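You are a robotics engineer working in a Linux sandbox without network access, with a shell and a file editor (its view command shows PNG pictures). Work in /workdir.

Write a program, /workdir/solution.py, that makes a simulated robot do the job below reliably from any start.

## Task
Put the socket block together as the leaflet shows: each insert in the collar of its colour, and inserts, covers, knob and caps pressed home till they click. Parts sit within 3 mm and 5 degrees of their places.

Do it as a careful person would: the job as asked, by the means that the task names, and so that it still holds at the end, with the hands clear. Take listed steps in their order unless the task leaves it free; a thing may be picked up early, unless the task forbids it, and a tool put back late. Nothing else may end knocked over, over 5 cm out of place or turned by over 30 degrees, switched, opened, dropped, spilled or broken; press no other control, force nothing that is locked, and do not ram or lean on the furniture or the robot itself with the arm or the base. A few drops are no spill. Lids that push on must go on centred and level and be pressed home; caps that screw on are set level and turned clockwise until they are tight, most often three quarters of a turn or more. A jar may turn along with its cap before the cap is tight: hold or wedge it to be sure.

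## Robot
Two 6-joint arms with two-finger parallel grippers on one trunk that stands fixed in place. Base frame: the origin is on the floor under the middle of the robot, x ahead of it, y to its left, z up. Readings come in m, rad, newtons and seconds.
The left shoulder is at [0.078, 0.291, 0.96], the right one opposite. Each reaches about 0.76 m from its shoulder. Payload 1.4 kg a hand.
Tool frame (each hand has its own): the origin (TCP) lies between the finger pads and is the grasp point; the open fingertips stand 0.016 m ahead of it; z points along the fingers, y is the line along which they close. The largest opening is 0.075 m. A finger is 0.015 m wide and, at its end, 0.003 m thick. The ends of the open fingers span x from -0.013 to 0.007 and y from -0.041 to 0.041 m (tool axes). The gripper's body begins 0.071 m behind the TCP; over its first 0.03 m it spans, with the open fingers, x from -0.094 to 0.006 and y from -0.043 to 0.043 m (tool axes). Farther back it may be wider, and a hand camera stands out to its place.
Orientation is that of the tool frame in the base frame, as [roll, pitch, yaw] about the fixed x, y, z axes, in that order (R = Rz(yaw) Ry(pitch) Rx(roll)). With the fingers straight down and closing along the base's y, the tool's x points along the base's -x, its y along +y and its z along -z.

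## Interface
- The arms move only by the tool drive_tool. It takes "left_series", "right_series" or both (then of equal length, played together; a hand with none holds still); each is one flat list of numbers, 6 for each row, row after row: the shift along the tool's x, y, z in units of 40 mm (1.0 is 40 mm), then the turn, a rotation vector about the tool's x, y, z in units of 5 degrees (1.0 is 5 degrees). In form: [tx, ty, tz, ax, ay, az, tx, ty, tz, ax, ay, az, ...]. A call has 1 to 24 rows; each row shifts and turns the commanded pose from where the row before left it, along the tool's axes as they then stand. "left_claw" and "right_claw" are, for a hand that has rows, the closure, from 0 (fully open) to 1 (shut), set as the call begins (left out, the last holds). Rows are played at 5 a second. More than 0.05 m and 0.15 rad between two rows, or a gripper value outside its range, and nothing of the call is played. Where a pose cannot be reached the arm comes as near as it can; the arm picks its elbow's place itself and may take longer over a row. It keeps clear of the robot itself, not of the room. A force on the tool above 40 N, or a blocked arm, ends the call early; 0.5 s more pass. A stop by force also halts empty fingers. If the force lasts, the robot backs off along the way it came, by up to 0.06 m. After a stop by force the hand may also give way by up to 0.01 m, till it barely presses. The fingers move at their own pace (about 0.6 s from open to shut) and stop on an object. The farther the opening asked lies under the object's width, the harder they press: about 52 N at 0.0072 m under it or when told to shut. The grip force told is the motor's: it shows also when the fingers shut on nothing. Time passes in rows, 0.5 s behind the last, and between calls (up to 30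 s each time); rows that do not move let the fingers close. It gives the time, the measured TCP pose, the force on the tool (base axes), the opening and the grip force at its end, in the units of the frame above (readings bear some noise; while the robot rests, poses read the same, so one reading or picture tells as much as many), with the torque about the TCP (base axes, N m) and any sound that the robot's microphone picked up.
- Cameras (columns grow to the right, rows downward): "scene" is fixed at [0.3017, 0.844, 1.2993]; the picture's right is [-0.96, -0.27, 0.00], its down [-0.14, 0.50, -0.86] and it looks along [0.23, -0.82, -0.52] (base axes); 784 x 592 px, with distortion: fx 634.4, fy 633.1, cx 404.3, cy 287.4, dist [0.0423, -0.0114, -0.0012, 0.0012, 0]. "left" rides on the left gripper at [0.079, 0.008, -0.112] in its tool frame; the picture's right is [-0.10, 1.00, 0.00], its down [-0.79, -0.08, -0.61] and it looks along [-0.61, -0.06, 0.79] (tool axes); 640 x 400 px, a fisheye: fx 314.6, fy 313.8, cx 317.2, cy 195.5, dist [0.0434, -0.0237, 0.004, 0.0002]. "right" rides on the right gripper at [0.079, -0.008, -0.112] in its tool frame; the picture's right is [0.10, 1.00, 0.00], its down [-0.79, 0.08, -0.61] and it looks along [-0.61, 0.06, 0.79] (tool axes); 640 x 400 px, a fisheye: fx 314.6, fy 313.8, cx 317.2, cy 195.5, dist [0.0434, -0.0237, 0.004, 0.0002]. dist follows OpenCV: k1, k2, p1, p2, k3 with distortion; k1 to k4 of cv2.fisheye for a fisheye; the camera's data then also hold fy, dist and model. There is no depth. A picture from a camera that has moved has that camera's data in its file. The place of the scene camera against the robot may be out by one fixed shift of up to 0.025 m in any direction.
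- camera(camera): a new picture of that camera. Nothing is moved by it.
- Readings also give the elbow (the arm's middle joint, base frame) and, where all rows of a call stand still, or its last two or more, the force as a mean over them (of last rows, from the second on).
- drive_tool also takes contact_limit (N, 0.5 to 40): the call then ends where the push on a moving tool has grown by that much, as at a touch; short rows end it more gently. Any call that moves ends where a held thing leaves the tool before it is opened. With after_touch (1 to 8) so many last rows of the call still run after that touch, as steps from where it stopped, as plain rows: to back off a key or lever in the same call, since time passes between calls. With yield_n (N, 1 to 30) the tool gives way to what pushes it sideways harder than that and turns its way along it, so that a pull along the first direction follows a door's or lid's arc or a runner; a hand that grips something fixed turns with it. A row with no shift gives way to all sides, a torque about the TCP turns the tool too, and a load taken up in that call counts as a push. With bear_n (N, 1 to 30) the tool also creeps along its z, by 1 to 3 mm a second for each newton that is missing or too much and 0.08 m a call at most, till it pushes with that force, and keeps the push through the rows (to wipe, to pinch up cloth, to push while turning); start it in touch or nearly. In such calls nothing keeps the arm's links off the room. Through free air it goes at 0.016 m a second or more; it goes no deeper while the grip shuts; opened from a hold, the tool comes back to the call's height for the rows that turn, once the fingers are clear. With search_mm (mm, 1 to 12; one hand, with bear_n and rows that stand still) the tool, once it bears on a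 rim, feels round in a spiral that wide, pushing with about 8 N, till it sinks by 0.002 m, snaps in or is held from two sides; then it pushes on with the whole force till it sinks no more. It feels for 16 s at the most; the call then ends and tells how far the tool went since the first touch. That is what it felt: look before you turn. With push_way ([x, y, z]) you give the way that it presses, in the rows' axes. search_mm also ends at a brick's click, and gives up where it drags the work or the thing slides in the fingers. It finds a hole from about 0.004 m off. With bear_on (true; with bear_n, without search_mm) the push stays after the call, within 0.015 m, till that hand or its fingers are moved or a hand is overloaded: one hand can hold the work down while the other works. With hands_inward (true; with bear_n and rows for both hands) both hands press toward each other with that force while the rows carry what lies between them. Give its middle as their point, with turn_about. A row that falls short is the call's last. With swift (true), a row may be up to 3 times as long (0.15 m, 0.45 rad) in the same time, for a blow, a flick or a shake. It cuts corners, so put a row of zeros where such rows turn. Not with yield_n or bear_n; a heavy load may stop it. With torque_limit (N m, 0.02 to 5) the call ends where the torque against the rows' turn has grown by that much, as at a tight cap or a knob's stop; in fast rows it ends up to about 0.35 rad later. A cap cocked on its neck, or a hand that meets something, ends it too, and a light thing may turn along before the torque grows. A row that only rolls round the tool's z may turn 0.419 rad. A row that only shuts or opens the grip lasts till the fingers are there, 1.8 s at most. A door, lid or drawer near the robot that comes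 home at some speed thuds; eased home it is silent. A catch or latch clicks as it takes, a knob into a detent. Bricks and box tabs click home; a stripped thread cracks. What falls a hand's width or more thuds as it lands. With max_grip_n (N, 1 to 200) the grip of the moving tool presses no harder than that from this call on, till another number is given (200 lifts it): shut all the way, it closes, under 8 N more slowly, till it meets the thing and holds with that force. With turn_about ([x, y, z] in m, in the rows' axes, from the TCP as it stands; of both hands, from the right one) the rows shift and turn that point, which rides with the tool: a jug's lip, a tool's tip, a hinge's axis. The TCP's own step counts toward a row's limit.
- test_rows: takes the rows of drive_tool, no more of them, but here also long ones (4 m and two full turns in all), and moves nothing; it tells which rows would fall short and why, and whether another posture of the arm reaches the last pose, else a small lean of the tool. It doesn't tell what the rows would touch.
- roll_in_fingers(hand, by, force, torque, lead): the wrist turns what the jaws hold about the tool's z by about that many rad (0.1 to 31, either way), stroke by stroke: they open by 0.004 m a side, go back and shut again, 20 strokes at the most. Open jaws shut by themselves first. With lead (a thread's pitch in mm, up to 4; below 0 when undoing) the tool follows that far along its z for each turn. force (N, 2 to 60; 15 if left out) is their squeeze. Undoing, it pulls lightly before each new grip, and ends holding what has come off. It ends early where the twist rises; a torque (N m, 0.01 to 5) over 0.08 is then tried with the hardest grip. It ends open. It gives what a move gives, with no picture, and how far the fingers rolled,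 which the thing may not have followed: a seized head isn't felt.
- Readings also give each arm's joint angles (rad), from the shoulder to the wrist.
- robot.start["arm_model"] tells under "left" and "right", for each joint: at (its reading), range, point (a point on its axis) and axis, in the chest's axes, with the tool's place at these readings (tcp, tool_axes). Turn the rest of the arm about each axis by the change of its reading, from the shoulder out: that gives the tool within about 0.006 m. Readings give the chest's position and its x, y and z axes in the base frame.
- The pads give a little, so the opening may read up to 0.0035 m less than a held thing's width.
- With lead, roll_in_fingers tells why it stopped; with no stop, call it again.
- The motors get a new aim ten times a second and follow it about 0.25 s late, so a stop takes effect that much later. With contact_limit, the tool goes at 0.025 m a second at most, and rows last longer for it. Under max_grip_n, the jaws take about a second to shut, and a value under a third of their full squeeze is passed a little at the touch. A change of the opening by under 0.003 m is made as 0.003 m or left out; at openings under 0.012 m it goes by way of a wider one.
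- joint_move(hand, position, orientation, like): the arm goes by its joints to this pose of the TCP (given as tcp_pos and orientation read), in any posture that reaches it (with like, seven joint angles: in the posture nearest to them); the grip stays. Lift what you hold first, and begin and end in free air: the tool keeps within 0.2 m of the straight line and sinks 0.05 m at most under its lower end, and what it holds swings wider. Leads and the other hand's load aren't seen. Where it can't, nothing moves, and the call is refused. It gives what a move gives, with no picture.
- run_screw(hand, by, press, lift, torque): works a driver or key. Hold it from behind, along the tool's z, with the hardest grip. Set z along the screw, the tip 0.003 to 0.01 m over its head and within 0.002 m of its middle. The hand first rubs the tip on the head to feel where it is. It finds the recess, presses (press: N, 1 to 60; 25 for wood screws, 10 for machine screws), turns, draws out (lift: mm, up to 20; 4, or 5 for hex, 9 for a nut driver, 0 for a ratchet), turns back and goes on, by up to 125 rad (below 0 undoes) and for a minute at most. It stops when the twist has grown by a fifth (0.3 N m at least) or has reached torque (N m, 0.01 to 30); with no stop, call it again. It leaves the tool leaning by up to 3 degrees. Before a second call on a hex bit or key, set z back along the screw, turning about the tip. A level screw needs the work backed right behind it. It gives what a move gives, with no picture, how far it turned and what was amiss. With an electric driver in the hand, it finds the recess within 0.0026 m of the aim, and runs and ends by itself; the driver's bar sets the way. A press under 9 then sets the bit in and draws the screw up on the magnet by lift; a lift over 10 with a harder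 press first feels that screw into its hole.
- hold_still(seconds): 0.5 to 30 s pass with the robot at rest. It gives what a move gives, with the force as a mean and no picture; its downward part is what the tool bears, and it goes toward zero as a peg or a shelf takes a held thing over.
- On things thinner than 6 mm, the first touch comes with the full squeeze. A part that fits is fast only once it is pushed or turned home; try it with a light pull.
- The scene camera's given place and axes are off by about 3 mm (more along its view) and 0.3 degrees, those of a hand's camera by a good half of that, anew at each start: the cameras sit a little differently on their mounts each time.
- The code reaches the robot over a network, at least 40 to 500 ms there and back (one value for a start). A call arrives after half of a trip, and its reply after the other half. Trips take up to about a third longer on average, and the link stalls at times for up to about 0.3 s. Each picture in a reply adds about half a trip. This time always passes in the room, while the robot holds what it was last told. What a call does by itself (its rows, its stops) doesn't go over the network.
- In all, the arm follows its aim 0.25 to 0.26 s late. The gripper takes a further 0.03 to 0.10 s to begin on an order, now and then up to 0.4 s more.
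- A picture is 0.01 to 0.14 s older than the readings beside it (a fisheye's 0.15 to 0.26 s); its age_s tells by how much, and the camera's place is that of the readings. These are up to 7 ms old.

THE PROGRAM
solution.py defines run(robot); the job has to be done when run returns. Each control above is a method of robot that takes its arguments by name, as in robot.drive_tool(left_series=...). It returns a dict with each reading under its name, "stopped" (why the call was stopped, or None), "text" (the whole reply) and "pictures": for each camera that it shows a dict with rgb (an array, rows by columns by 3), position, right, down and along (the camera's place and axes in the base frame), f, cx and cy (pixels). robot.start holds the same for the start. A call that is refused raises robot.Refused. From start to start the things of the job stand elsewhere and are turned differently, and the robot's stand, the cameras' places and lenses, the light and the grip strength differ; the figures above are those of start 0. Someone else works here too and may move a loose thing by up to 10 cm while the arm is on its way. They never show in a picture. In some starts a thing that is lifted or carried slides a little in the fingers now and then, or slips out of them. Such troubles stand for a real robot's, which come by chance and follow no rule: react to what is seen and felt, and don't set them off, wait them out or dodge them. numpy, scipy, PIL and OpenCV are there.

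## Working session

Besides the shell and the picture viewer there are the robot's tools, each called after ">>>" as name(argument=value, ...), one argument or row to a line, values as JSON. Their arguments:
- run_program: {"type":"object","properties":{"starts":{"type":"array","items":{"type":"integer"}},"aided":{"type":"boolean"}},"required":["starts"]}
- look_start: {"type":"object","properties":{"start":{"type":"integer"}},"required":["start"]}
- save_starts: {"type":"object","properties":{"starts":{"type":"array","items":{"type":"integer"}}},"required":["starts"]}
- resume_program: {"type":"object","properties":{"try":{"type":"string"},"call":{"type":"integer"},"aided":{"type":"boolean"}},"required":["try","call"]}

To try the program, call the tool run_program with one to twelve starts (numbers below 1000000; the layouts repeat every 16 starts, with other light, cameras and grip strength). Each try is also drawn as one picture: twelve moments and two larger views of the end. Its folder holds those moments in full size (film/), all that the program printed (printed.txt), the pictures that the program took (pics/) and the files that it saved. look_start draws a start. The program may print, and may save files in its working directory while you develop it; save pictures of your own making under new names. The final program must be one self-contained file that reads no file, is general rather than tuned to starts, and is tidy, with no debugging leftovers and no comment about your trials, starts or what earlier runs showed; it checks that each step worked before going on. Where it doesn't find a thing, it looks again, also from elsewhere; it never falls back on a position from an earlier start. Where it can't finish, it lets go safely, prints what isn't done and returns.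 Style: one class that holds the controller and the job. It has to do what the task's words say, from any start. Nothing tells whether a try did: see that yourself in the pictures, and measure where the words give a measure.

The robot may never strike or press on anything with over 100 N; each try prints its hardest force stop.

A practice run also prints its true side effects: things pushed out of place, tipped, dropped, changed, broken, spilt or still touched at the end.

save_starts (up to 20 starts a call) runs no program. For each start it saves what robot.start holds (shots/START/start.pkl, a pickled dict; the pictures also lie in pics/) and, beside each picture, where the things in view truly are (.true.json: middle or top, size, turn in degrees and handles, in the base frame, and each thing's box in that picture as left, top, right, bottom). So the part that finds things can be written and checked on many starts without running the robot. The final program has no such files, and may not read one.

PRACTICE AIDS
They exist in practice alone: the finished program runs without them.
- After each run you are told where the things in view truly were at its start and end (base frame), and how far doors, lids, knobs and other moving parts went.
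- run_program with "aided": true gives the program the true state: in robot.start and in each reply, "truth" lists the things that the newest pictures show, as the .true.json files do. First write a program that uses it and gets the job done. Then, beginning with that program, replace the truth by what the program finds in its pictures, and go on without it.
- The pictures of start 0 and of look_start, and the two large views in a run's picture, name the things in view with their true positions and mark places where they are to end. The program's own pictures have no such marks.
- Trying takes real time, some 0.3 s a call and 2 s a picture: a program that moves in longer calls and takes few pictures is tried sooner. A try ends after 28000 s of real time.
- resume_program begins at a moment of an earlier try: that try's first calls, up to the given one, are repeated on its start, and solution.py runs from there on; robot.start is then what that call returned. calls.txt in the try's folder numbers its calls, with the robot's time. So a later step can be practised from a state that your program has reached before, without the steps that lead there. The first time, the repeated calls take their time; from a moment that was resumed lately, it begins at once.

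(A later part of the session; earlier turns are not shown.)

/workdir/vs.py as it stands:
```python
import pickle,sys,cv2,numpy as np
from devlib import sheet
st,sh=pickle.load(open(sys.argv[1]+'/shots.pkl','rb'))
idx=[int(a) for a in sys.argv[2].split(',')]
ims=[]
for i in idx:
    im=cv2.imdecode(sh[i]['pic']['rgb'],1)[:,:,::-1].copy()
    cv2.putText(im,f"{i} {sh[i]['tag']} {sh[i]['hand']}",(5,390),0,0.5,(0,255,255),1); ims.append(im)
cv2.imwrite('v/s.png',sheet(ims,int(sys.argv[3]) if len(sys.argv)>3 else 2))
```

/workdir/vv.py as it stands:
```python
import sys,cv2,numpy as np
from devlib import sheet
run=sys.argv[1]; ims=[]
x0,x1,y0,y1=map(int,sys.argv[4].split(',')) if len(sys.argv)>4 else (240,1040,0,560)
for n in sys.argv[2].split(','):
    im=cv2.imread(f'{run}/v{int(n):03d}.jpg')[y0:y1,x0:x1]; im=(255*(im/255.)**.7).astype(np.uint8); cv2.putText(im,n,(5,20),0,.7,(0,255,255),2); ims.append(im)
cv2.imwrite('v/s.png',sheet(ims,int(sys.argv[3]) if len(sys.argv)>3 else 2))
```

```bash
cd /workdir && python3 vv.py runs/022_start14 298,310,337,349 2 140,1140,0,600 && python3 -c "
import cv2; im=cv2.imread('v/s.png'); cv2.imwrite('v/s.png',cv2.resize(im,None,fx=.75,fy=.75,interpolation=cv2.INTER_AREA))"
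```

```text
(no output)
```

View /workdir/v/s.png

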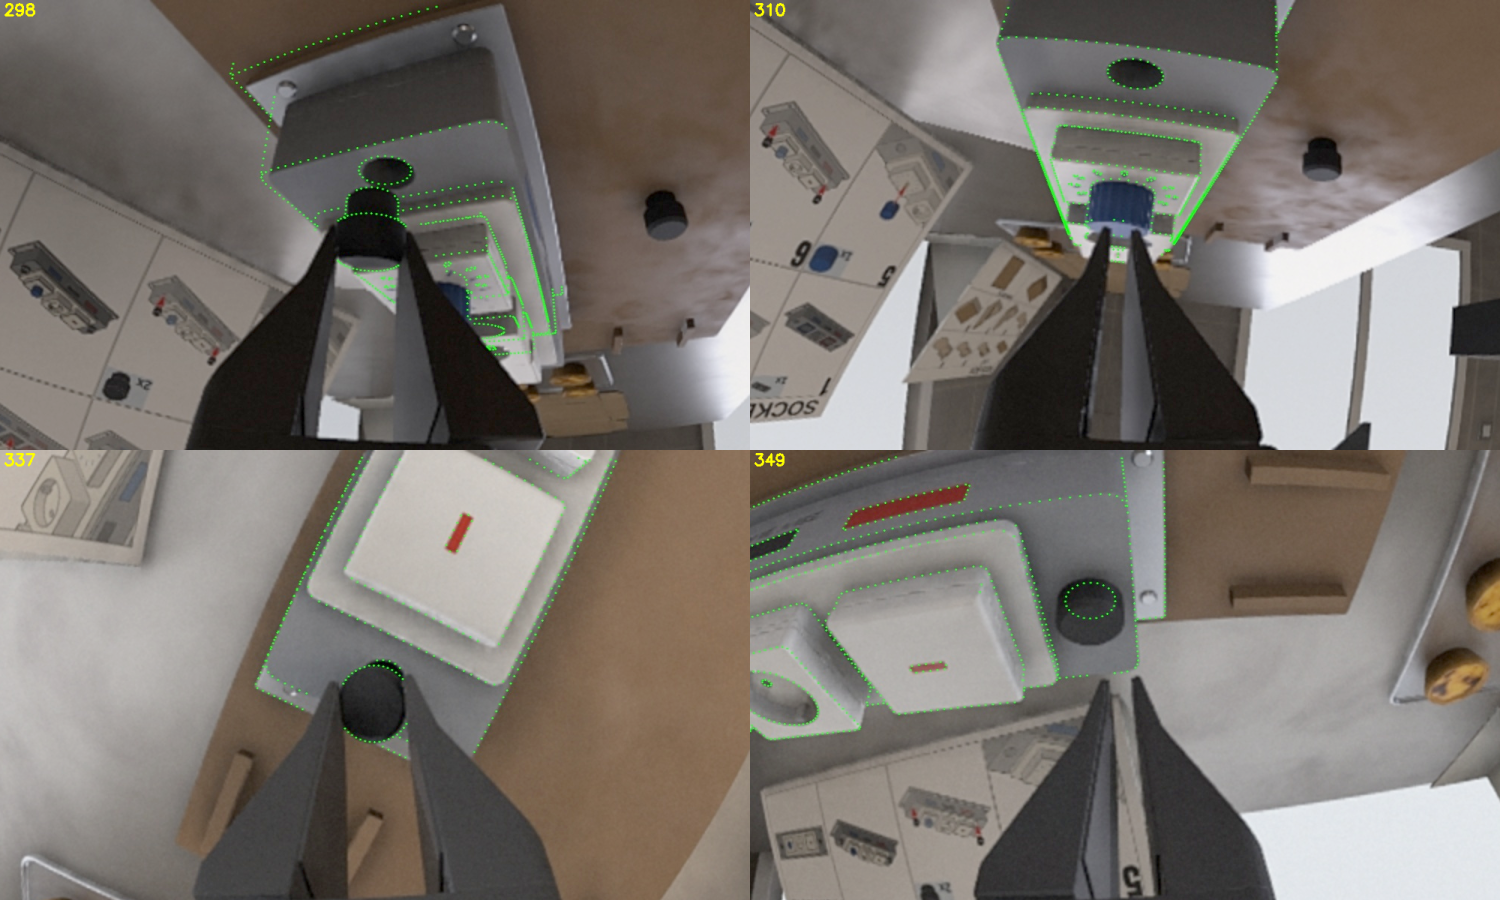

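```bash
cd /workdir
python3 vs.py runs/007_start15 0,1,2,3,4,12,13,14,15,16 3 && python3 -c "
import cv2; im=cv2.imread('v/s.png'); cv2.imwrite('v/s.png',cv2.resize(im,None,fx=.8,fy=.8,interpolation=cv2.INTER_AREA))"
```

```text
(no output)
```

View /workdir/v/s.png

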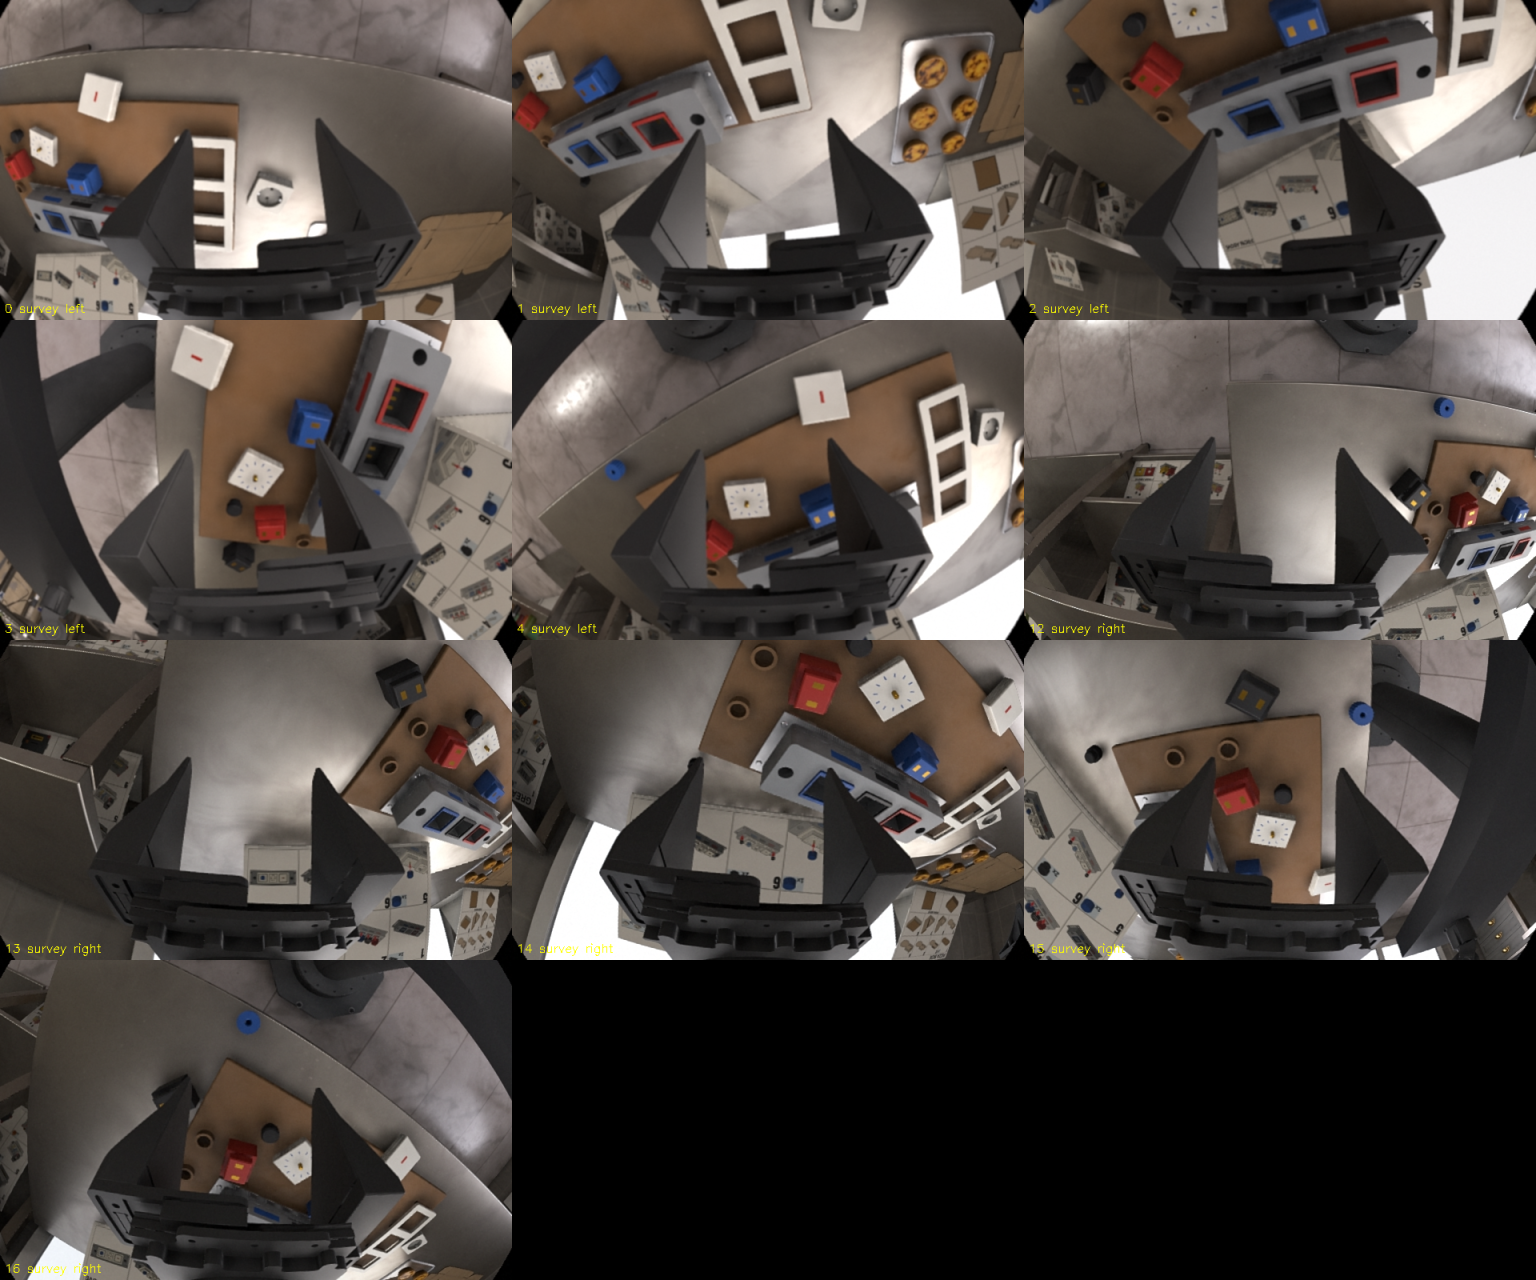

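```bash
cd /workdir && ls && wc -l src/*.py && cat build.sh && cat src/p0_head.py src/p1_shape.py src/p1b_parts.py
```

```text
__pycache__
build.sh
core.py
dev.log
devlib.py
dims.py
ed.py
lg.sh
off.py
old_core.py
pics
runs
shots
solution.py
src
start0
t1.py
t2.py
t3.py
t4.py
t5.py
t6.py
t7.py
t8.py
tools_truth.py
v
vs.py
vv.py
   41 src/dev_base.py
   21 src/dev_collect.py
   12 src/dev_e1.py
   10 src/dev_e2.py
   24 src/dev_e3.py
   27 src/dev_e4.py
   23 src/dev_e5.py
    5 src/dev_e6.py
   22 src/dev_e7.py
   20 src/dev_e8.py
   33 src/dev_exp.py
   19 src/dev_id.py
   63 src/p0_head.py
  113 src/p1_shape.py
   69 src/p1b_parts.py
  173 src/p2_view.py
  154 src/p4_arm.py
  113 src/p5_plan.py
  119 src/p6_job.py
  236 src/p7_work.py
 1297 total
#!/bin/bash
cat /workdir/src/p[0-9]*.py "$@" > /workdir/solution.py; python3 -m py_compile /workdir/solution.py
"""Puts the socket block together: inserts, frame, covers, knob and caps, in the leaflet's order."""
import itertools
from types import SimpleNamespace as Record

import cv2
import numpy as np
from scipy.sparse import csr_matrix
from scipy.spatial import ConvexHull
from scipy.spatial.transform import Rotation

MM = 0.001
DEG = np.pi / 180
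EX, EY, EZ = np.eye(3)
HANDS = ("left", "right")


# ---------------------------------------------------------------- poses (4 x 4 matrices)

def unit(v):
    return v / (np.linalg.norm(v, axis=-1, keepdims=True) + 1e-12)


def rot(vector):
    return cv2.Rodrigues(np.asarray(vector, float))[0]


def rotvec(matrix):
    return Rotation.from_matrix(matrix[:3, :3]).as_rotvec()


def pose(place=(0, 0, 0), turn=np.eye(3)):
    out = np.eye(4)
    out[:3, :3], out[:3, 3] = turn, place
    return out


def spin(axis, degrees):
    return pose(turn=rot(axis * degrees * DEG))


def inv(p):
    return pose(-p[:3, :3].T @ p[:3, 3], p[:3, :3].T)


def carry(p, points):
    """The points, given in the frame of pose p (or of a stack of poses), in the outer frame."""
    return points @ np.swapaxes(p[..., :3, :3], -1, -2) + p[..., None, :3, 3]


def moved(p, shift):
    return pose(p[:3, 3] + shift, p[:3, :3])


def gap(a, b):
    """Distance and angle between two poses."""
    cosine = (np.sum(a[:3, :3] * b[:3, :3]) - 1) / 2
    return np.linalg.norm(a[:3, 3] - b[:3, 3]), np.arccos(np.clip(cosine, -1, 1))


def swing(a, b):
    """The smallest rotation that takes direction a to direction b."""
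    axis = np.cross(a, b)
    return rot(unit(axis) * np.arctan2(np.linalg.norm(axis), a @ b))


# ---------------------------------------------------------------- shapes (drawn in mm)

PLAIN, RED, BLUE, DARK, WHITE, BRASS, GREY, BROWN = range(8)
# The way in RGB in which each paint stands out from what is around it.
TONES = np.array([[0, 0, 0], [.82, -.55, -.27], [-.75, 0, .75], [-.58, -.58, -.58], [0, 0, 0],
                  [.5, .3, -.8], [0, 0, 0], [.7, 0, -.7]], np.float32)


def oblong(length, width, z, x=0.0, y=0.0, corner=0.0):
    """Outline of a level rectangle, anticlockwise, with its corners rounded."""
    points = []
    for k, (sx, sy) in enumerate([(1, 1), (-1, 1), (-1, -1), (1, -1)]):
        for a in np.pi / 2 * (k + (np.linspace(0, 1, 3) if corner else np.zeros(1))):
            points.append([x + sx * (length / 2 - corner) + corner * np.cos(a),
                           y + sy * (width / 2 - corner) + corner * np.sin(a), z])
    return np.array(points) * MM


def circle(diameter, z, x=0.0, y=0.0, sides=24):
    a = np.arange(sides) * 2 * np.pi / sides
    radius = diameter / 2 / np.cos(np.pi / sides) ** 0.7
    return np.c_[x + radius * np.cos(a), y + radius * np.sin(a), np.full(sides, z)] * MM


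def hull_planes(*outlines):
    """The convex solid round the points, as rows (normal, offset) that are negative inside."""
    return np.unique(np.round(ConvexHull(np.vstack(outlines)).equations, 5), axis=0)


def edge(a, b, face1, face2, paint, outward=None):
    return "edge", np.r_[a, b, face1, face2, unit(face1 + face2) if outward is None else outward, paint]


def dots(points, face, paint):
    return [("spot", np.r_[p, face, paint]) for p in points]


def solid(*outlines):
    return [("solid", np.vstack(outlines))]


def walls(outlines, paint, foot=-EZ, crown=EZ, hole=False):
    """The edges of the walls through a stack of outlines. `foot` and `crown` are the faces that they end at, if any."""
    normals = [unit(np.cross(np.roll(low, -1, 0) - low, high - low)) * (-1 if hole else 1)
               for low, high in zip(outlines, outlines[1:])]
    out = []
    for i in range(len(outlines[0])):
        j = (i + 1) % len(outlines[0])
        faces = [foot] + [normal[i] for normal in normals] + [crown]
        out += [edge(outline[i], outline[j], under, over, paint)
                for outline, under, over in zip(outlines, faces, faces[1:]) if under is not None and over is not None]
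        out += [edge(low[j], high[j], normal[i], normal[j], paint)
                for low, high, normal in zip(outlines, outlines[1:], normals)
                if not hole and np.linalg.norm(high[j] - low[j]) > 4.5 * MM]
    return out


def block(outlines, paint, foot=-EZ, crown=EZ):
    """A convex solid through a stack of outlines, with spots of its paint on the ends and on the tallest wall."""
    out = solid(*outlines) + walls(outlines, paint, foot, crown)
    for outline, face in [(outlines[-1], EZ)] + [(outlines[0], -EZ)] * int(foot is not None and foot[2] < 0):
        corners = outline[len(outline) // 8::len(outline) // 4]
        ring = np.vstack([corners, (corners + np.roll(corners, 1, 0)) / 2]) - outline.mean(0)
        out += dots(outline.mean(0) + 0.8 * ring, face, paint)
    low, high = max(zip(outlines, outlines[1:]), key=lambda pair: pair[1][0, 2] - pair[0][0, 2])
    middle = (low + high) / 2
    for i, (a, b) in enumerate(zip(middle, np.roll(middle, -1, 0))):
        shares = (0.2, 0.5, 0.8) if np.linalg.norm(b - a) > 10 * MM else (0.5,) * (i % 2 == 0 and len(low) > 12)
        out += dots([a + s * (b - a) for s in shares], unit(np.cross(b - a, high[i] - low[i])), paint)
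    return out


def bevelled(length, width, low, high, under=0.0, over=0.0, corner=0.0):
    """The outlines of a slab, or of a disc if no width is given, with its lower and upper rims bevelled."""
    levels = [(under, low)] * int(under > 0) + [(0, low + under), (0, high - over)] + [(over, high)] * int(over > 0)
    if width is None:
        return [circle(length - 2 * cut, z, sides=24 if length > 10 else 12) for cut, z in levels]
    return [oblong(length - 2 * cut, width - 2 * cut, z, corner=corner and max(corner - cut, 0.2)) for cut, z in levels]


def mark(outline, face, paint):
    """A patch of paint, or a hole, on a face."""
    out = dots([outline.mean(0)], face, paint)
    for a, b in zip(outline, np.roll(outline, -1, 0)):
        side = unit(np.cross(b - a, face))
        out.append(edge(a, b, face, face, paint, side * np.sign(side @ (a - outline.mean(0)))))
    return out


def shifted(pieces, shift):
    moves = {"edge": np.r_[shift, shift, np.zeros(10)], "spot": np.r_[shift, np.zeros(4)], "solid": shift}
    return [(kind, data + moves[kind]) for kind, data in pieces]


def make_shape(step, pieces):
    """A rigid thing as edge samples to match (`step` mm apart), spots of known paint and convex solids."""
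    rows = []
    for line in (data for kind, data in pieces if kind == "edge"):
        a, b = line[:3], line[3:6]
        count = max(1, int(round(np.linalg.norm(b - a) / (step * MM))))
        rows += [np.r_[a + (k + 0.5) / count * (b - a), unit(b - a), line[6:]] for k in range(count)]
    rows = np.array(rows)
    spots = np.array([data for kind, data in pieces if kind == "spot"])
    solids = [data for kind, data in pieces if kind == "solid"]
    at, along, face1, face2, outward = np.split(rows[:, :15], 5, axis=1)
    bend = np.sum(face1 * face2, 1)
    low, high = np.vstack(solids).min(0), np.vstack(solids).max(0)
    return Record(at=at, along=along, face1=face1, face2=face2, outward=outward, paint=rows[:, 15].astype(int),
                  flat=bend > 0.9999, sharp=bend < 0.6, spot_at=spots[:, :3], spot_face=spots[:, 3:6],
                  spot_paint=spots[:, 6].astype(int), solids=[hull_planes(s) for s in solids],
                  points=np.vstack(solids), middle=(low + high) / 2, half=(high - low) / 2)


PITCH, HOLE_X, BOX_TOP, COLLAR_TOP = 71.0, 129.0, 47.0, 51.0
COLLAR_PAINTS = (RED, DARK, BLUE)


def box_pieces(length=289.4, width=88.0, top=BOX_TOP, collar=51.7, inner=(46.5, 40.7), hole=18.0, flange=8.1,
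               label=(45.8, 11.6, 33.8), hole_x=HOLE_X):
    out = block(bevelled(length, width, flange, top, corner=6), GREY, None) + block(bevelled(320, 104, 0, flange), GREY, None)
    for x, paint in zip((-PITCH, 0, PITCH), COLLAR_PAINTS):
        outer = [oblong(collar, collar, z, x) for z in (top, COLLAR_TOP)]
        out += solid(*outer) + walls(outer, paint, EZ)
        out += walls([oblong(*inner, z, x) for z in (top, COLLAR_TOP)], PLAIN, None, hole=True)
        out += dots(oblong(30, 46, COLLAR_TOP, x), EZ, paint)
        out += mark(oblong(label[0], label[1], -width / 2, x, label[2])[:, [0, 2, 1]], -EY, paint)
    return out + [p for x in (-hole_x, hole_x) for p in mark(circle(hole, top, x, sides=12), EZ, DARK)]


def board_pieces():
    return block(bevelled(500, 280, 0, 12), BROWN, None)


def insert_pieces(paint, body=(46.0, 40.0, 31.0), head=(38.0, 30.0), under=1.5, over=1.75, pad=(6.2, 10.2, 10.0), top=43.0):
    out = block(bevelled(*body[:2], 0, body[2], under), paint) + block(bevelled(*head, body[2], top, 0, over), paint, EZ)
    return out + [p for x in (-pad[2], pad[2]) for p in mark(oblong(*pad[:2], top, x), EZ, BRASS)]


def frame_pieces(window=53.0, low=0.6, high=6.4):
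    out = walls(bevelled(222, 80, low, high, corner=5), WHITE)
    for x in (-PITCH, 0, PITCH):
        out += walls([oblong(window, window, z, x) for z in (low, high)], WHITE, hole=True)
    bars = [(218, 13.5, 0, y) for y in (-33.25, 33.25)] + [(18, 53, x, 0) for x in (-35.5, 35.5)]
    for length, width, x, y in bars + [(13.5, 53, x, 0) for x in (-104.25, 104.25)]:
        out += solid(oblong(length, width, low, x, y), oblong(length, width, high, x, y))
        for z, face in ((low, -EZ), (high, EZ)):
            out += dots(np.array([[x + k * (length - 13) / 2, y + k * (width - 13) / 2, z] for k in (-.8, 0, .8)]) * MM,
                        face, WHITE)
    return out


def cover_base(height, crown=None):
    """A cover's rounded lower part, with the recess for an insert's head in its underside."""
    return block(bevelled(56, 56, 0, height, corner=2.6), WHITE, crown=crown) + mark(oblong(38.6, 30.6, 0), -EZ, DARK)


def switch_cover_pieces():
    return cover_base(8) + block(bevelled(56, 56, 8, 16, 0, 1.5), WHITE, None) + mark(oblong(14, 4, 16), EZ, RED)


def socket_cover_pieces(height=20.5, floor=10.4):
    out = [p for p in cover_base(height, EZ) if p[0] != "solid"] + solid(*bevelled(56, 56, 0, floor, corner=2.6))
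    for length, width, x, y in [(54, 8.5, 0, -23.7), (54, 8.5, 0, 23.7), (8.5, 54, -23.7, 0), (8.5, 54, 23.7, 0)]:
        out += solid(oblong(length, width, floor, x, y), oblong(length, width, height, x, y))
    out += mark(circle(38.5, height), EZ, PLAIN)
    return out + [p for x in (-9.5, 9.5) for p in mark(circle(4.5, floor, x, sides=8), EZ, DARK)]


def timer_cover_pieces(height=14.1):
    out = cover_base(8) + block(bevelled(56, 56, 8, height), WHITE, None)
    out += block(bevelled(5.7, None, height, 24, 0, 1.2), BRASS, EZ)
    return out + [p for k in range(12) for p in mark(carry(spin(EZ, 30 * k), oblong(4.6, 1.9, height, 21)), EZ, BLUE)]


def knob_pieces(diameter=27.3, height=17.0, over=0.0, hole=8.0):
    return block(bevelled(diameter, None, 0, height, 0, over), BLUE) + mark(circle(hole, 0, sides=12), -EZ, DARK)


def cap_pieces(head=23.5, stem=17.0, neck=12.0, height=22.0, under=1.5, over=1.5):
    return block(bevelled(head, None, neck, height, 0, over), DARK) + block(bevelled(stem, None, 0, neck, under), DARK)
```

```bash
cd /workdir && cat src/p2_view.py src/p4_arm.py
```

```text
# ---------------------------------------------------------------- matching shapes in a hand camera's picture

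def ray_hits(solids, points, eye, grow=0.0):
    """Whether a solid lies between each point and the eye, and whether one lies behind the point."""
    before = np.zeros(points.shape[:-1], bool)
    behind = before.copy()
    for planes in solids:
        here = points @ planes[:, :3].T + planes[:, 3] - grow
        slope = eye @ planes[:, :3].T + planes[:, 3] - grow - here
        cut = -here / np.where(np.abs(slope) < 1e-9, 1e-9, slope)
        enter = np.where(slope <= -1e-9, cut, -np.inf).max(-1)
        leave = np.where(slope > -1e-9, cut, np.inf).min(-1)
        before |= np.maximum(enter, 0) < np.minimum(leave, 1)
        behind |= enter < np.minimum(leave, 0)
    return before, behind


def placed(solids, p, grow=0.0):
    """Convex solids carried into the outer frame by pose p."""
    return [(planes - [0, 0, 0, grow]) @ inv(p) for planes in solids]


def camera_pose(picture):
    axes = np.array([picture[k] for k in ("right", "down", "along")], float).T
    return pose(picture["position"], Rotation.from_matrix(axes).as_matrix())


def make_view(picture, camera, screens):
    """A picture, the pose of its camera, and the solids (the hand) that stand in its way."""
    raw = picture["rgb"].astype(np.float32)
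    fine = cv2.GaussianBlur(raw, (0, 0), 0.8)
    return Record(rgb=picture["rgb"], fine=fine, soft=cv2.GaussianBlur(raw, (0, 0), 1.5), screens=screens,
                  eye=camera[:3, 3], axes=camera[:3, :3], dist=np.array(picture["dist"], float),
                  focal=np.array([picture["f"], picture["fy"]]), centre=np.array([picture["cx"], picture["cy"]]),
                  grain=max(0.5, 2.2 * float(np.median(np.abs(np.diff(fine[:150], axis=1))))))


def bent(view, angle):
    k, square = view.dist, angle * angle
    return angle * (1 + square * (k[0] + square * (k[1] + square * (k[2] + square * k[3]))))


def pixels(view, points):
    local = (points - view.eye) @ view.axes
    off = np.hypot(local[..., 0], local[..., 1]) + 1e-12
    angle = np.minimum(np.arctan2(off, local[..., 2]), 1.5)
    return local[..., :2] * (bent(view, angle) / off)[..., None] * view.focal + view.centre


def in_picture(view, where, margin=4):
    size = np.array(view.rgb.shape[1::-1])
    return ((where > margin) & (where < size - margin)).all(-1) & (np.linalg.norm(where - view.centre, axis=-1) < 345)


def sample(image, where):
    flat = where.reshape(-1, 2).astype(np.float32)
    grid = np.resize(flat, (len(flat) // 512 + 1, 512, 2))
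    values = cv2.remap(image, grid, None, cv2.INTER_LINEAR, borderMode=cv2.BORDER_REPLICATE)
    return values.reshape(grid.shape[0] * 512, -1)[:len(flat)].reshape(*where.shape[:-1], -1)


def turned(poses, h, vectors):
    return np.einsum("nij,nj->ni", poses[h, :3, :3], vectors)


def eye_in(view, poses):
    return np.einsum("hji,hj->hi", poses[:, :3, :3], view.eye - poses[:, :3, 3])


def showing_edges(view, shape, poses, screens=()):
    """The edge samples that show at each pose: pose index, sample index, and whether the paint ends there."""
    eye = eye_in(view, poses)
    sight = unit(eye[:, None] - shape.at)
    one, two = np.sum(sight * shape.face1, -1), np.sum(sight * shape.face2, -1)
    border = (one > 0) != (two > 0)
    shows = border | shape.sharp & (np.minimum(one, two) > 0.1) | shape.flat & (one > 0.12)
    h, i = np.nonzero(shows & (np.abs(np.sum(sight * shape.along, -1)) < 0.97))
    hidden, backed = ray_hits(shape.solids, shape.at[i], eye[h], -0.25 * MM)
    points = turned(poses, h, shape.at[i]) + poses[h, :3, 3]
    hidden |= ray_hits(view.screens + list(screens), points, view.eye)[0]
    keep = ~hidden & in_picture(view, pixels(view, points))
    painted = shape.flat[i] | border[h, i] & (~backed | (shape.paint[i] != shape.paint[0]))
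    return h[keep], i[keep], painted[keep]


def match_edges(view, shape, poses, h, i, painted, reach):
    """Seeks each sample's edge up to `reach` pixels to its sides: how far off it is, and how sure."""
    points = turned(poses, h, shape.at[i]) + poses[h, :3, 3]
    along = turned(poses, h, shape.along[i])
    across = unit(np.cross(points - view.eye, along))
    across *= np.where(np.sum(across * turned(poses, h, shape.outward[i]), 1) < 0, -1, 1)[:, None]
    here = pixels(view, points)
    way = (pixels(view, points + 0.1 * MM * across) - here) / (0.1 * MM)
    lag = 2 if reach > 4 else 4
    steps = np.arange(-reach - 1, reach + 1.01, 2 / lag)
    line = here[:, None] + steps[:, None] * unit(way)[:, None]
    if reach > 4:
        colour = sample(view.soft, line)
    else:
        side = unit(pixels(view, points + 0.1 * MM * along) - here)[:, None]
        colour = sum(sample(view.fine, line + k * side) for k in (-2, 0, 2)) / 3
    fall = colour[:, :-lag] - colour[:, lag:]
    agree = np.einsum("nsc,nc->ns", fall, TONES[shape.paint[i]] * painted[:, None])
    size = np.sqrt(np.einsum("nsc,nsc->ns", fall, fall))
    size = np.maximum(size + 1.5 * np.minimum(agree, 0), 0) + np.maximum(agree, 0)
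    size /= 2 * view.grain + 0.04 * colour.mean((1, 2))[:, None]
    steps = steps[lag // 2 + 1:-lag // 2 - 1]
    left, mid, right = size[:, :-2], size[:, 1:-1], size[:, 2:]
    sure = np.where((mid >= left) & (mid > right), mid * mid / (mid * mid + 2.0), 0)
    sure *= (mid / (size.max(1, keepdims=True) + 1e-6)) ** 0.35
    best = np.arange(len(h)), np.argmax(sure * np.exp(-0.5 * (steps / (0.6 * reach)) ** 2), 1)
    between = (right[best] - left[best]) / (2 * mid[best] - left[best] - right[best] + 1e-6)
    return Record(points=points, across=across, scale=np.linalg.norm(way, axis=1), sure=sure[best],
                  off=steps[best[1]] + np.clip(between, -1, 1) / lag)


def ties(shift, turn):
    """Weights that hold a fit to its first guess, from how far (m, rad; per axis) that may be out."""
    return np.diag(1 / np.r_[np.ones(3) * shift, np.ones(3) * turn] ** 2)


def fit(view, shape, poses, reaches=(8, 6, 4, 3, 2, 2), tie=ties(10 * MM, 15 * DEG), screens=()):
    """Moves each pose till the shape's edges lie on those of the picture."""
    poses = np.array(poses, float).reshape(-1, 4, 4)
    first = poses.copy()
    for reach in reaches:
        h, i, painted = showing_edges(view, shape, poses, screens)
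        if not len(h):
            break
        found = match_edges(view, shape, poses, h, i, painted, reach)
        pivots = carry(poses, shape.middle[None])[:, 0]
        rows = np.c_[found.across, np.cross(found.points - pivots[h], found.across)] * found.scale[:, None]
        drift = np.c_[pivots - carry(first, shape.middle[None])[:, 0],
                      Rotation.from_matrix(poses[:, :3, :3] @ np.swapaxes(first[:, :3, :3], 1, 2)).as_rotvec()]
        member = csr_matrix((np.ones(len(h)), (h, np.arange(len(h)))), shape=(len(poses), len(h)))
        step, spread = np.zeros((len(poses), 6)), 0.25 * reach
        for width in (3, 1.5, 1):
            rest = (found.off - np.sum(rows * step[h], 1)) / (width * spread)
            weighted = rows * (found.sure / (1 + rest ** 2) ** 2 / (2 * spread) ** 2)[:, None]
            normal = (member @ (weighted[:, :, None] * rows[:, None]).reshape(-1, 36)).reshape(-1, 6, 6) + tie
            step = np.linalg.solve(normal, (member @ (weighted * found.off[:, None]) - drift @ tie)[..., None])[..., 0]
        poses[:, :3, :3] = Rotation.from_rotvec(step[:, 3:]).as_matrix() @ poses[:, :3, :3]
        poses[:, :3, 3] = pivots + step[:, :3] - poses[:, :3, :3] @ shape.middle
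    return poses


def support(view, shape, poses, screens=(), tight=1.0):
    """For each pose, the share of its showing edges that the picture bears out, and how many show."""
    poses = np.array(poses, float).reshape(-1, 4, 4)
    h, i, painted = showing_edges(view, shape, poses, screens)
    if not len(h):
        return np.zeros(len(poses)), np.zeros(len(poses))
    found = match_edges(view, shape, poses, h, i, painted, 3)
    weight = np.where(painted, 1.0, 0.5)
    total = np.bincount(h, weight, len(poses))
    borne = np.bincount(h, weight * found.sure * np.exp(-0.5 * (found.off / tight) ** 2), len(poses))
    return borne / (total + 2), total


def scatter(view, guess, count, spread):
    """A guess, and others like it that are out by some `spread` degrees as the camera sees them."""
    turns = Rotation.from_rotvec(np.random.default_rng(count).normal(0, spread * DEG, (count, 3))).as_matrix()
    return np.array([guess] + [pose(view.eye, turn) @ pose(-view.eye) @ guess for turn in turns])


def best_fit(view, thing, guesses, tie=ties(15 * MM, 6 * DEG), screens=(), reaches=(12, 8, 6, 4, 3)):
    """The pose that the picture bears out best, starting from these guesses, and how well it does."""
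    poses = fit(view, thing.rough, guesses, reaches, tie, screens)
    scores, counts = support(view, thing.rough, poses, screens)
    best = fit(view, thing.shape, poses[np.argmax(scores * counts ** 0.3)], (3, 2, 2, 2), tie, screens)
    return best[0], support(view, thing.shape, best, screens)[0][0]


# ---------------------------------------------------------------- the arm and the hand

SHOULDER_OUT, UPPER_ARM, FOREARM, WRIST = 0.02, 0.264, np.array([0.245, 0, 0.06]), 0.074
TCP_FROM_WRIST = np.array([0.044, 0, 0.1663])
JOINT_LOW = np.array([-2.5, -1.53, 0.6, -1.53, -1.53, -2.05])
JOINT_HIGH = np.array([2.5, 2.05, 3.05, 1.53, 1.53, 2.05])
STIFFNESS = np.array([80.0, 80, 80, 10, 10, 10])  # N m per rad that a joint's command leads it by
DRAG = np.array([0.22, 0.7, 0.45, 0.4, 0.38, 0.35]) * DEG  # what a moving joint trails its command by
LEAST_BEND = JOINT_LOW[2] - np.arctan2(FOREARM[2], FOREARM[0])  # a straighter elbow can snap through
STRETCH = (UPPER_ARM + np.linalg.norm(FOREARM)) * np.cos(LEAST_BEND / 2)
FULL_OPENING = 0.075
# Sections of a finger in mm: z, x of its flared edge, thickness. Its straight edge is at x = 7.
FINGER = np.array([[16, -8, 3], [8, -11, 3.5], [0, -14, 5], [-12, -19, 7.5], [-25, -26, 10], [-37, -36, 14],
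                   [-48, -49, 17], [-58, -67, 21], [-68, -94, 24]], float)
CAMERA_AT = np.array([0.079, 0, -0.112])


def about(axis, angles):
    return Rotation.from_rotvec(np.multiply.outer(angles, axis)).as_matrix()


def chain(root, q):
    """For joint angles q (one set or many): the tool's pose, and each joint's point and axis."""
    q = np.asarray(q, float)
    base = about(EZ, q[..., 0])
    upper = base @ about(EY, q[..., 1])
    fore = upper @ about(EY, q[..., 2] - np.pi / 2)
    link = fore @ about(EY, q[..., 3])
    hand = link @ about(EZ, q[..., 4]) @ rot(EY * np.pi / 2) @ about(EZ, q[..., 5])
    shoulder = root + SHOULDER_OUT * base[..., 0]
    elbow = shoulder + UPPER_ARM * upper[..., 2]
    cuff = elbow + fore @ FOREARM
    wrist = cuff + WRIST * link[..., 0]
    tool = np.broadcast_to(np.eye(4), q.shape[:-1] + (4, 4)).copy()
    tool[..., :3, :3], tool[..., :3, 3] = hand, wrist + hand @ TCP_FROM_WRIST
    points = np.stack([root + 0 * wrist, shoulder, elbow, cuff, wrist, wrist], -2)
    return tool, points, np.stack([base[..., 2]] + [base[..., 1]] * 3 + [link[..., 2], hand[..., 2]], -2)


def jacobian(root, q, point):
    _, points, axes = chain(root, q)
    return np.vstack([np.cross(axes, point - points).T, axes.T])


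def solve_joints(root, tool):
    """Joint angles for tool poses (as near as the arm gets), and the room left to its limits in metres."""
    hand = tool[..., :3, :3]
    wrist = tool[..., :3, 3] - hand @ TCP_FROM_WRIST - root
    q = np.zeros(tool.shape[:-2] + (6,))
    q[..., 0] = np.arctan2(wrist[..., 1], wrist[..., 0])
    local = np.swapaxes(about(EZ, q[..., 0]), -1, -2) @ hand
    pitch = np.arctan2(-local[..., 2, 2], local[..., 0, 2])
    q[..., 4] = np.arcsin(np.clip(local[..., 1, 2], -1, 1))
    q[..., 5] = np.arctan2(local[..., 1, 0], local[..., 1, 1])
    out = np.hypot(wrist[..., 0], wrist[..., 1]) - SHOULDER_OUT - WRIST * np.cos(pitch)
    up = wrist[..., 2] + WRIST * np.sin(pitch)
    span, fore = np.hypot(out, up), np.linalg.norm(FOREARM)
    bend = np.arccos(np.clip((span ** 2 - UPPER_ARM ** 2 - fore ** 2) / (2 * UPPER_ARM * fore), -1, np.cos(LEAST_BEND)))
    q[..., 1] = np.arctan2(out, up) - np.arctan2(fore * np.sin(bend), UPPER_ARM + fore * np.cos(bend))
    q[..., 2] = bend + np.arctan2(FOREARM[2], FOREARM[0])
    q[..., 3] = pitch - q[..., 1] - q[..., 2] + np.pi / 2
    limits = np.minimum(q - JOINT_LOW, JOINT_HIGH - q)[..., [0, 1, 3, 4, 5]].min(-1)
    return np.clip(q, JOINT_LOW, JOINT_HIGH), np.minimum(STRETCH - span, 0.15 * limits)


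def finger_points(opening, rows=slice(None)):
    """Points on the skin of the two fingers, in the tool's frame."""
    fingers = []
    for side in (-1, 1):
        fingers.append(np.array([[x, side * (opening / 2 / MM + y), z] for z, flare, thick in FINGER[rows]
                                 for x in np.linspace(7, flare, 3 if z > -30 else 5) for y in (0, thick)]) * MM)
    return fingers


def hand_points(opening):
    """Points on the whole hand: fingers, body, motor and the camera on its stalk."""
    body = [[x, y, z] for x in (-96, -68, -40, -13, 14) for y in (-48, -24, 0, 24, 48) for z in (-70, -95)]
    motor = [[-44 + 34 * np.cos(a), 34 * np.sin(a), z] for a in np.arange(8) * np.pi / 4 for z in (-125, -160)]
    camera = [[86 + x, y, -121 + z] for x, z in ((19, 0), (-19, 0), (0, 19), (0, -19), (13, 13)) for y in (-22, 0, 22)]
    stalk = [[x, y, -117] for x in (15, 35, 55) for y in (-10, 10)]
    return np.vstack(finger_points(opening) + [np.array(body + motor + camera + stalk) * MM])


def hand_screens(opening):
    """Convex solids, in the tool's frame, that cover the hand where its camera sees it."""
    solids = [hull_planes(f) for rows in (slice(0, 5), slice(4, 9)) for f in finger_points(opening + 2 * MM, rows)]
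    return placed(solids + [hull_planes(oblong(110, 110, -66, -41), oblong(110, 110, -130, -41))], np.eye(4), 1.2 * MM)


def finger_outline():
    """The edges of the open fingers that stand out against the table in the hand's own camera."""
    heights = (12, 6, 0, -8, -16, -25, -34, -42)
    thick, flare = (2.5, 3.6, 4.7, 6.0, 8.1, 12.0, 15.7, 19.1), (-8.1, -13.5, -18.6, -23.5, -28.5, -34.1)
    pieces = dots([CAMERA_AT], EZ, PLAIN) + solid(oblong(1, 1, -200), oblong(1, 1, -201))
    for side in (-1, 1):
        for line in (np.array([[7, side * (37.5 + y), z] for y, z in zip(thick, heights)]) * MM,
                     np.array([[x, side * 37.5, z] for x, z in zip(flare, heights)]) * MM):
            pieces += [edge(a, b, EX, EX, PLAIN) for a, b in zip(line, line[1:])]
    shape = make_shape(2, pieces)
    shape.middle = CAMERA_AT
    return shape


def camera_mount(picture, tool):
    """Where a hand's camera truly sits in the tool's frame, from how it sees the open fingers; and how sure that is."""
    told = inv(tool) @ camera_pose(picture)
    view, shape = make_view(picture, told, []), finger_outline()
    guesses = [pose(np.array(shift) * MM) for shift in itertools.product((-2.5, 0, 2.5), repeat=3)]
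    poses = fit(view, shape, guesses, (8, 6, 4, 3, 2, 2), ties(4 * MM, 0.15 * DEG))
    scores = support(view, shape, poses)[0]
    return inv(poses[scores.argmax()]) @ told, scores.max()


def hand_turn(heading, lean):
    """The tool's axes with the fingers down, leant forward by `lean` and facing `heading` (degrees)."""
    return rot(EZ * heading * DEG) @ rot(-EY * lean * DEG) @ np.diag([-1.0, 1, -1])


# ---------------------------------------------------------------- keeping clear

TABLE_TOP, BOARD_THICK = 0.74, 0.012
TRAVEL_FLOOR = TABLE_TOP + 0.085


def crate(p, middle, half):
    """An obstacle: a box with these half sizes round `middle` in the frame of pose p."""
    return inv(p @ pose(middle)), np.asarray(half, float)


def outside(points, obstacle):
    """How far each point lies outside an obstacle; below zero within it."""
    frame, half = obstacle
    out = np.abs(points @ frame[:3, :3].T + frame[:3, 3]) - half
    return np.linalg.norm(np.maximum(out, 0), axis=-1) + np.minimum(out.max(-1), 0)


def clearance(points, crates, floor=TABLE_TOP):
    """The least distance from each set of points (last but one axis) to the floor and the obstacles."""
    sets = points.reshape(-1, *points.shape[-2:])
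    least, middles = sets[..., 2].min(-1) - floor, sets.mean(1)
    radii = np.linalg.norm(sets - middles[:, None], axis=-1).max(1)
    for obstacle in crates:
        k = np.flatnonzero(outside(middles, obstacle) - radii < np.minimum(least, 0.03))
        least[k] = np.minimum(least[k], outside(sets[k], obstacle).min(-1))
    return least.reshape(points.shape[:-2])


def own_body(side):
    """The slab that the arms stand on, its mast, and the other arm where it waits."""
    return [crate(np.eye(4), (0.05, 0, 0.84), (0.135, 0.44, 0.045)), crate(np.eye(4), (0, 0, 1.2), (0.08, 0.06, 0.4)),
            crate(np.eye(4), (0.2, -0.47 * side, 1.1), (0.22, 0.17, 0.17)),
            crate(np.eye(4), (0.06, 0.3 * side, 0.95), (0.075, 0.06, 0.1))]
```

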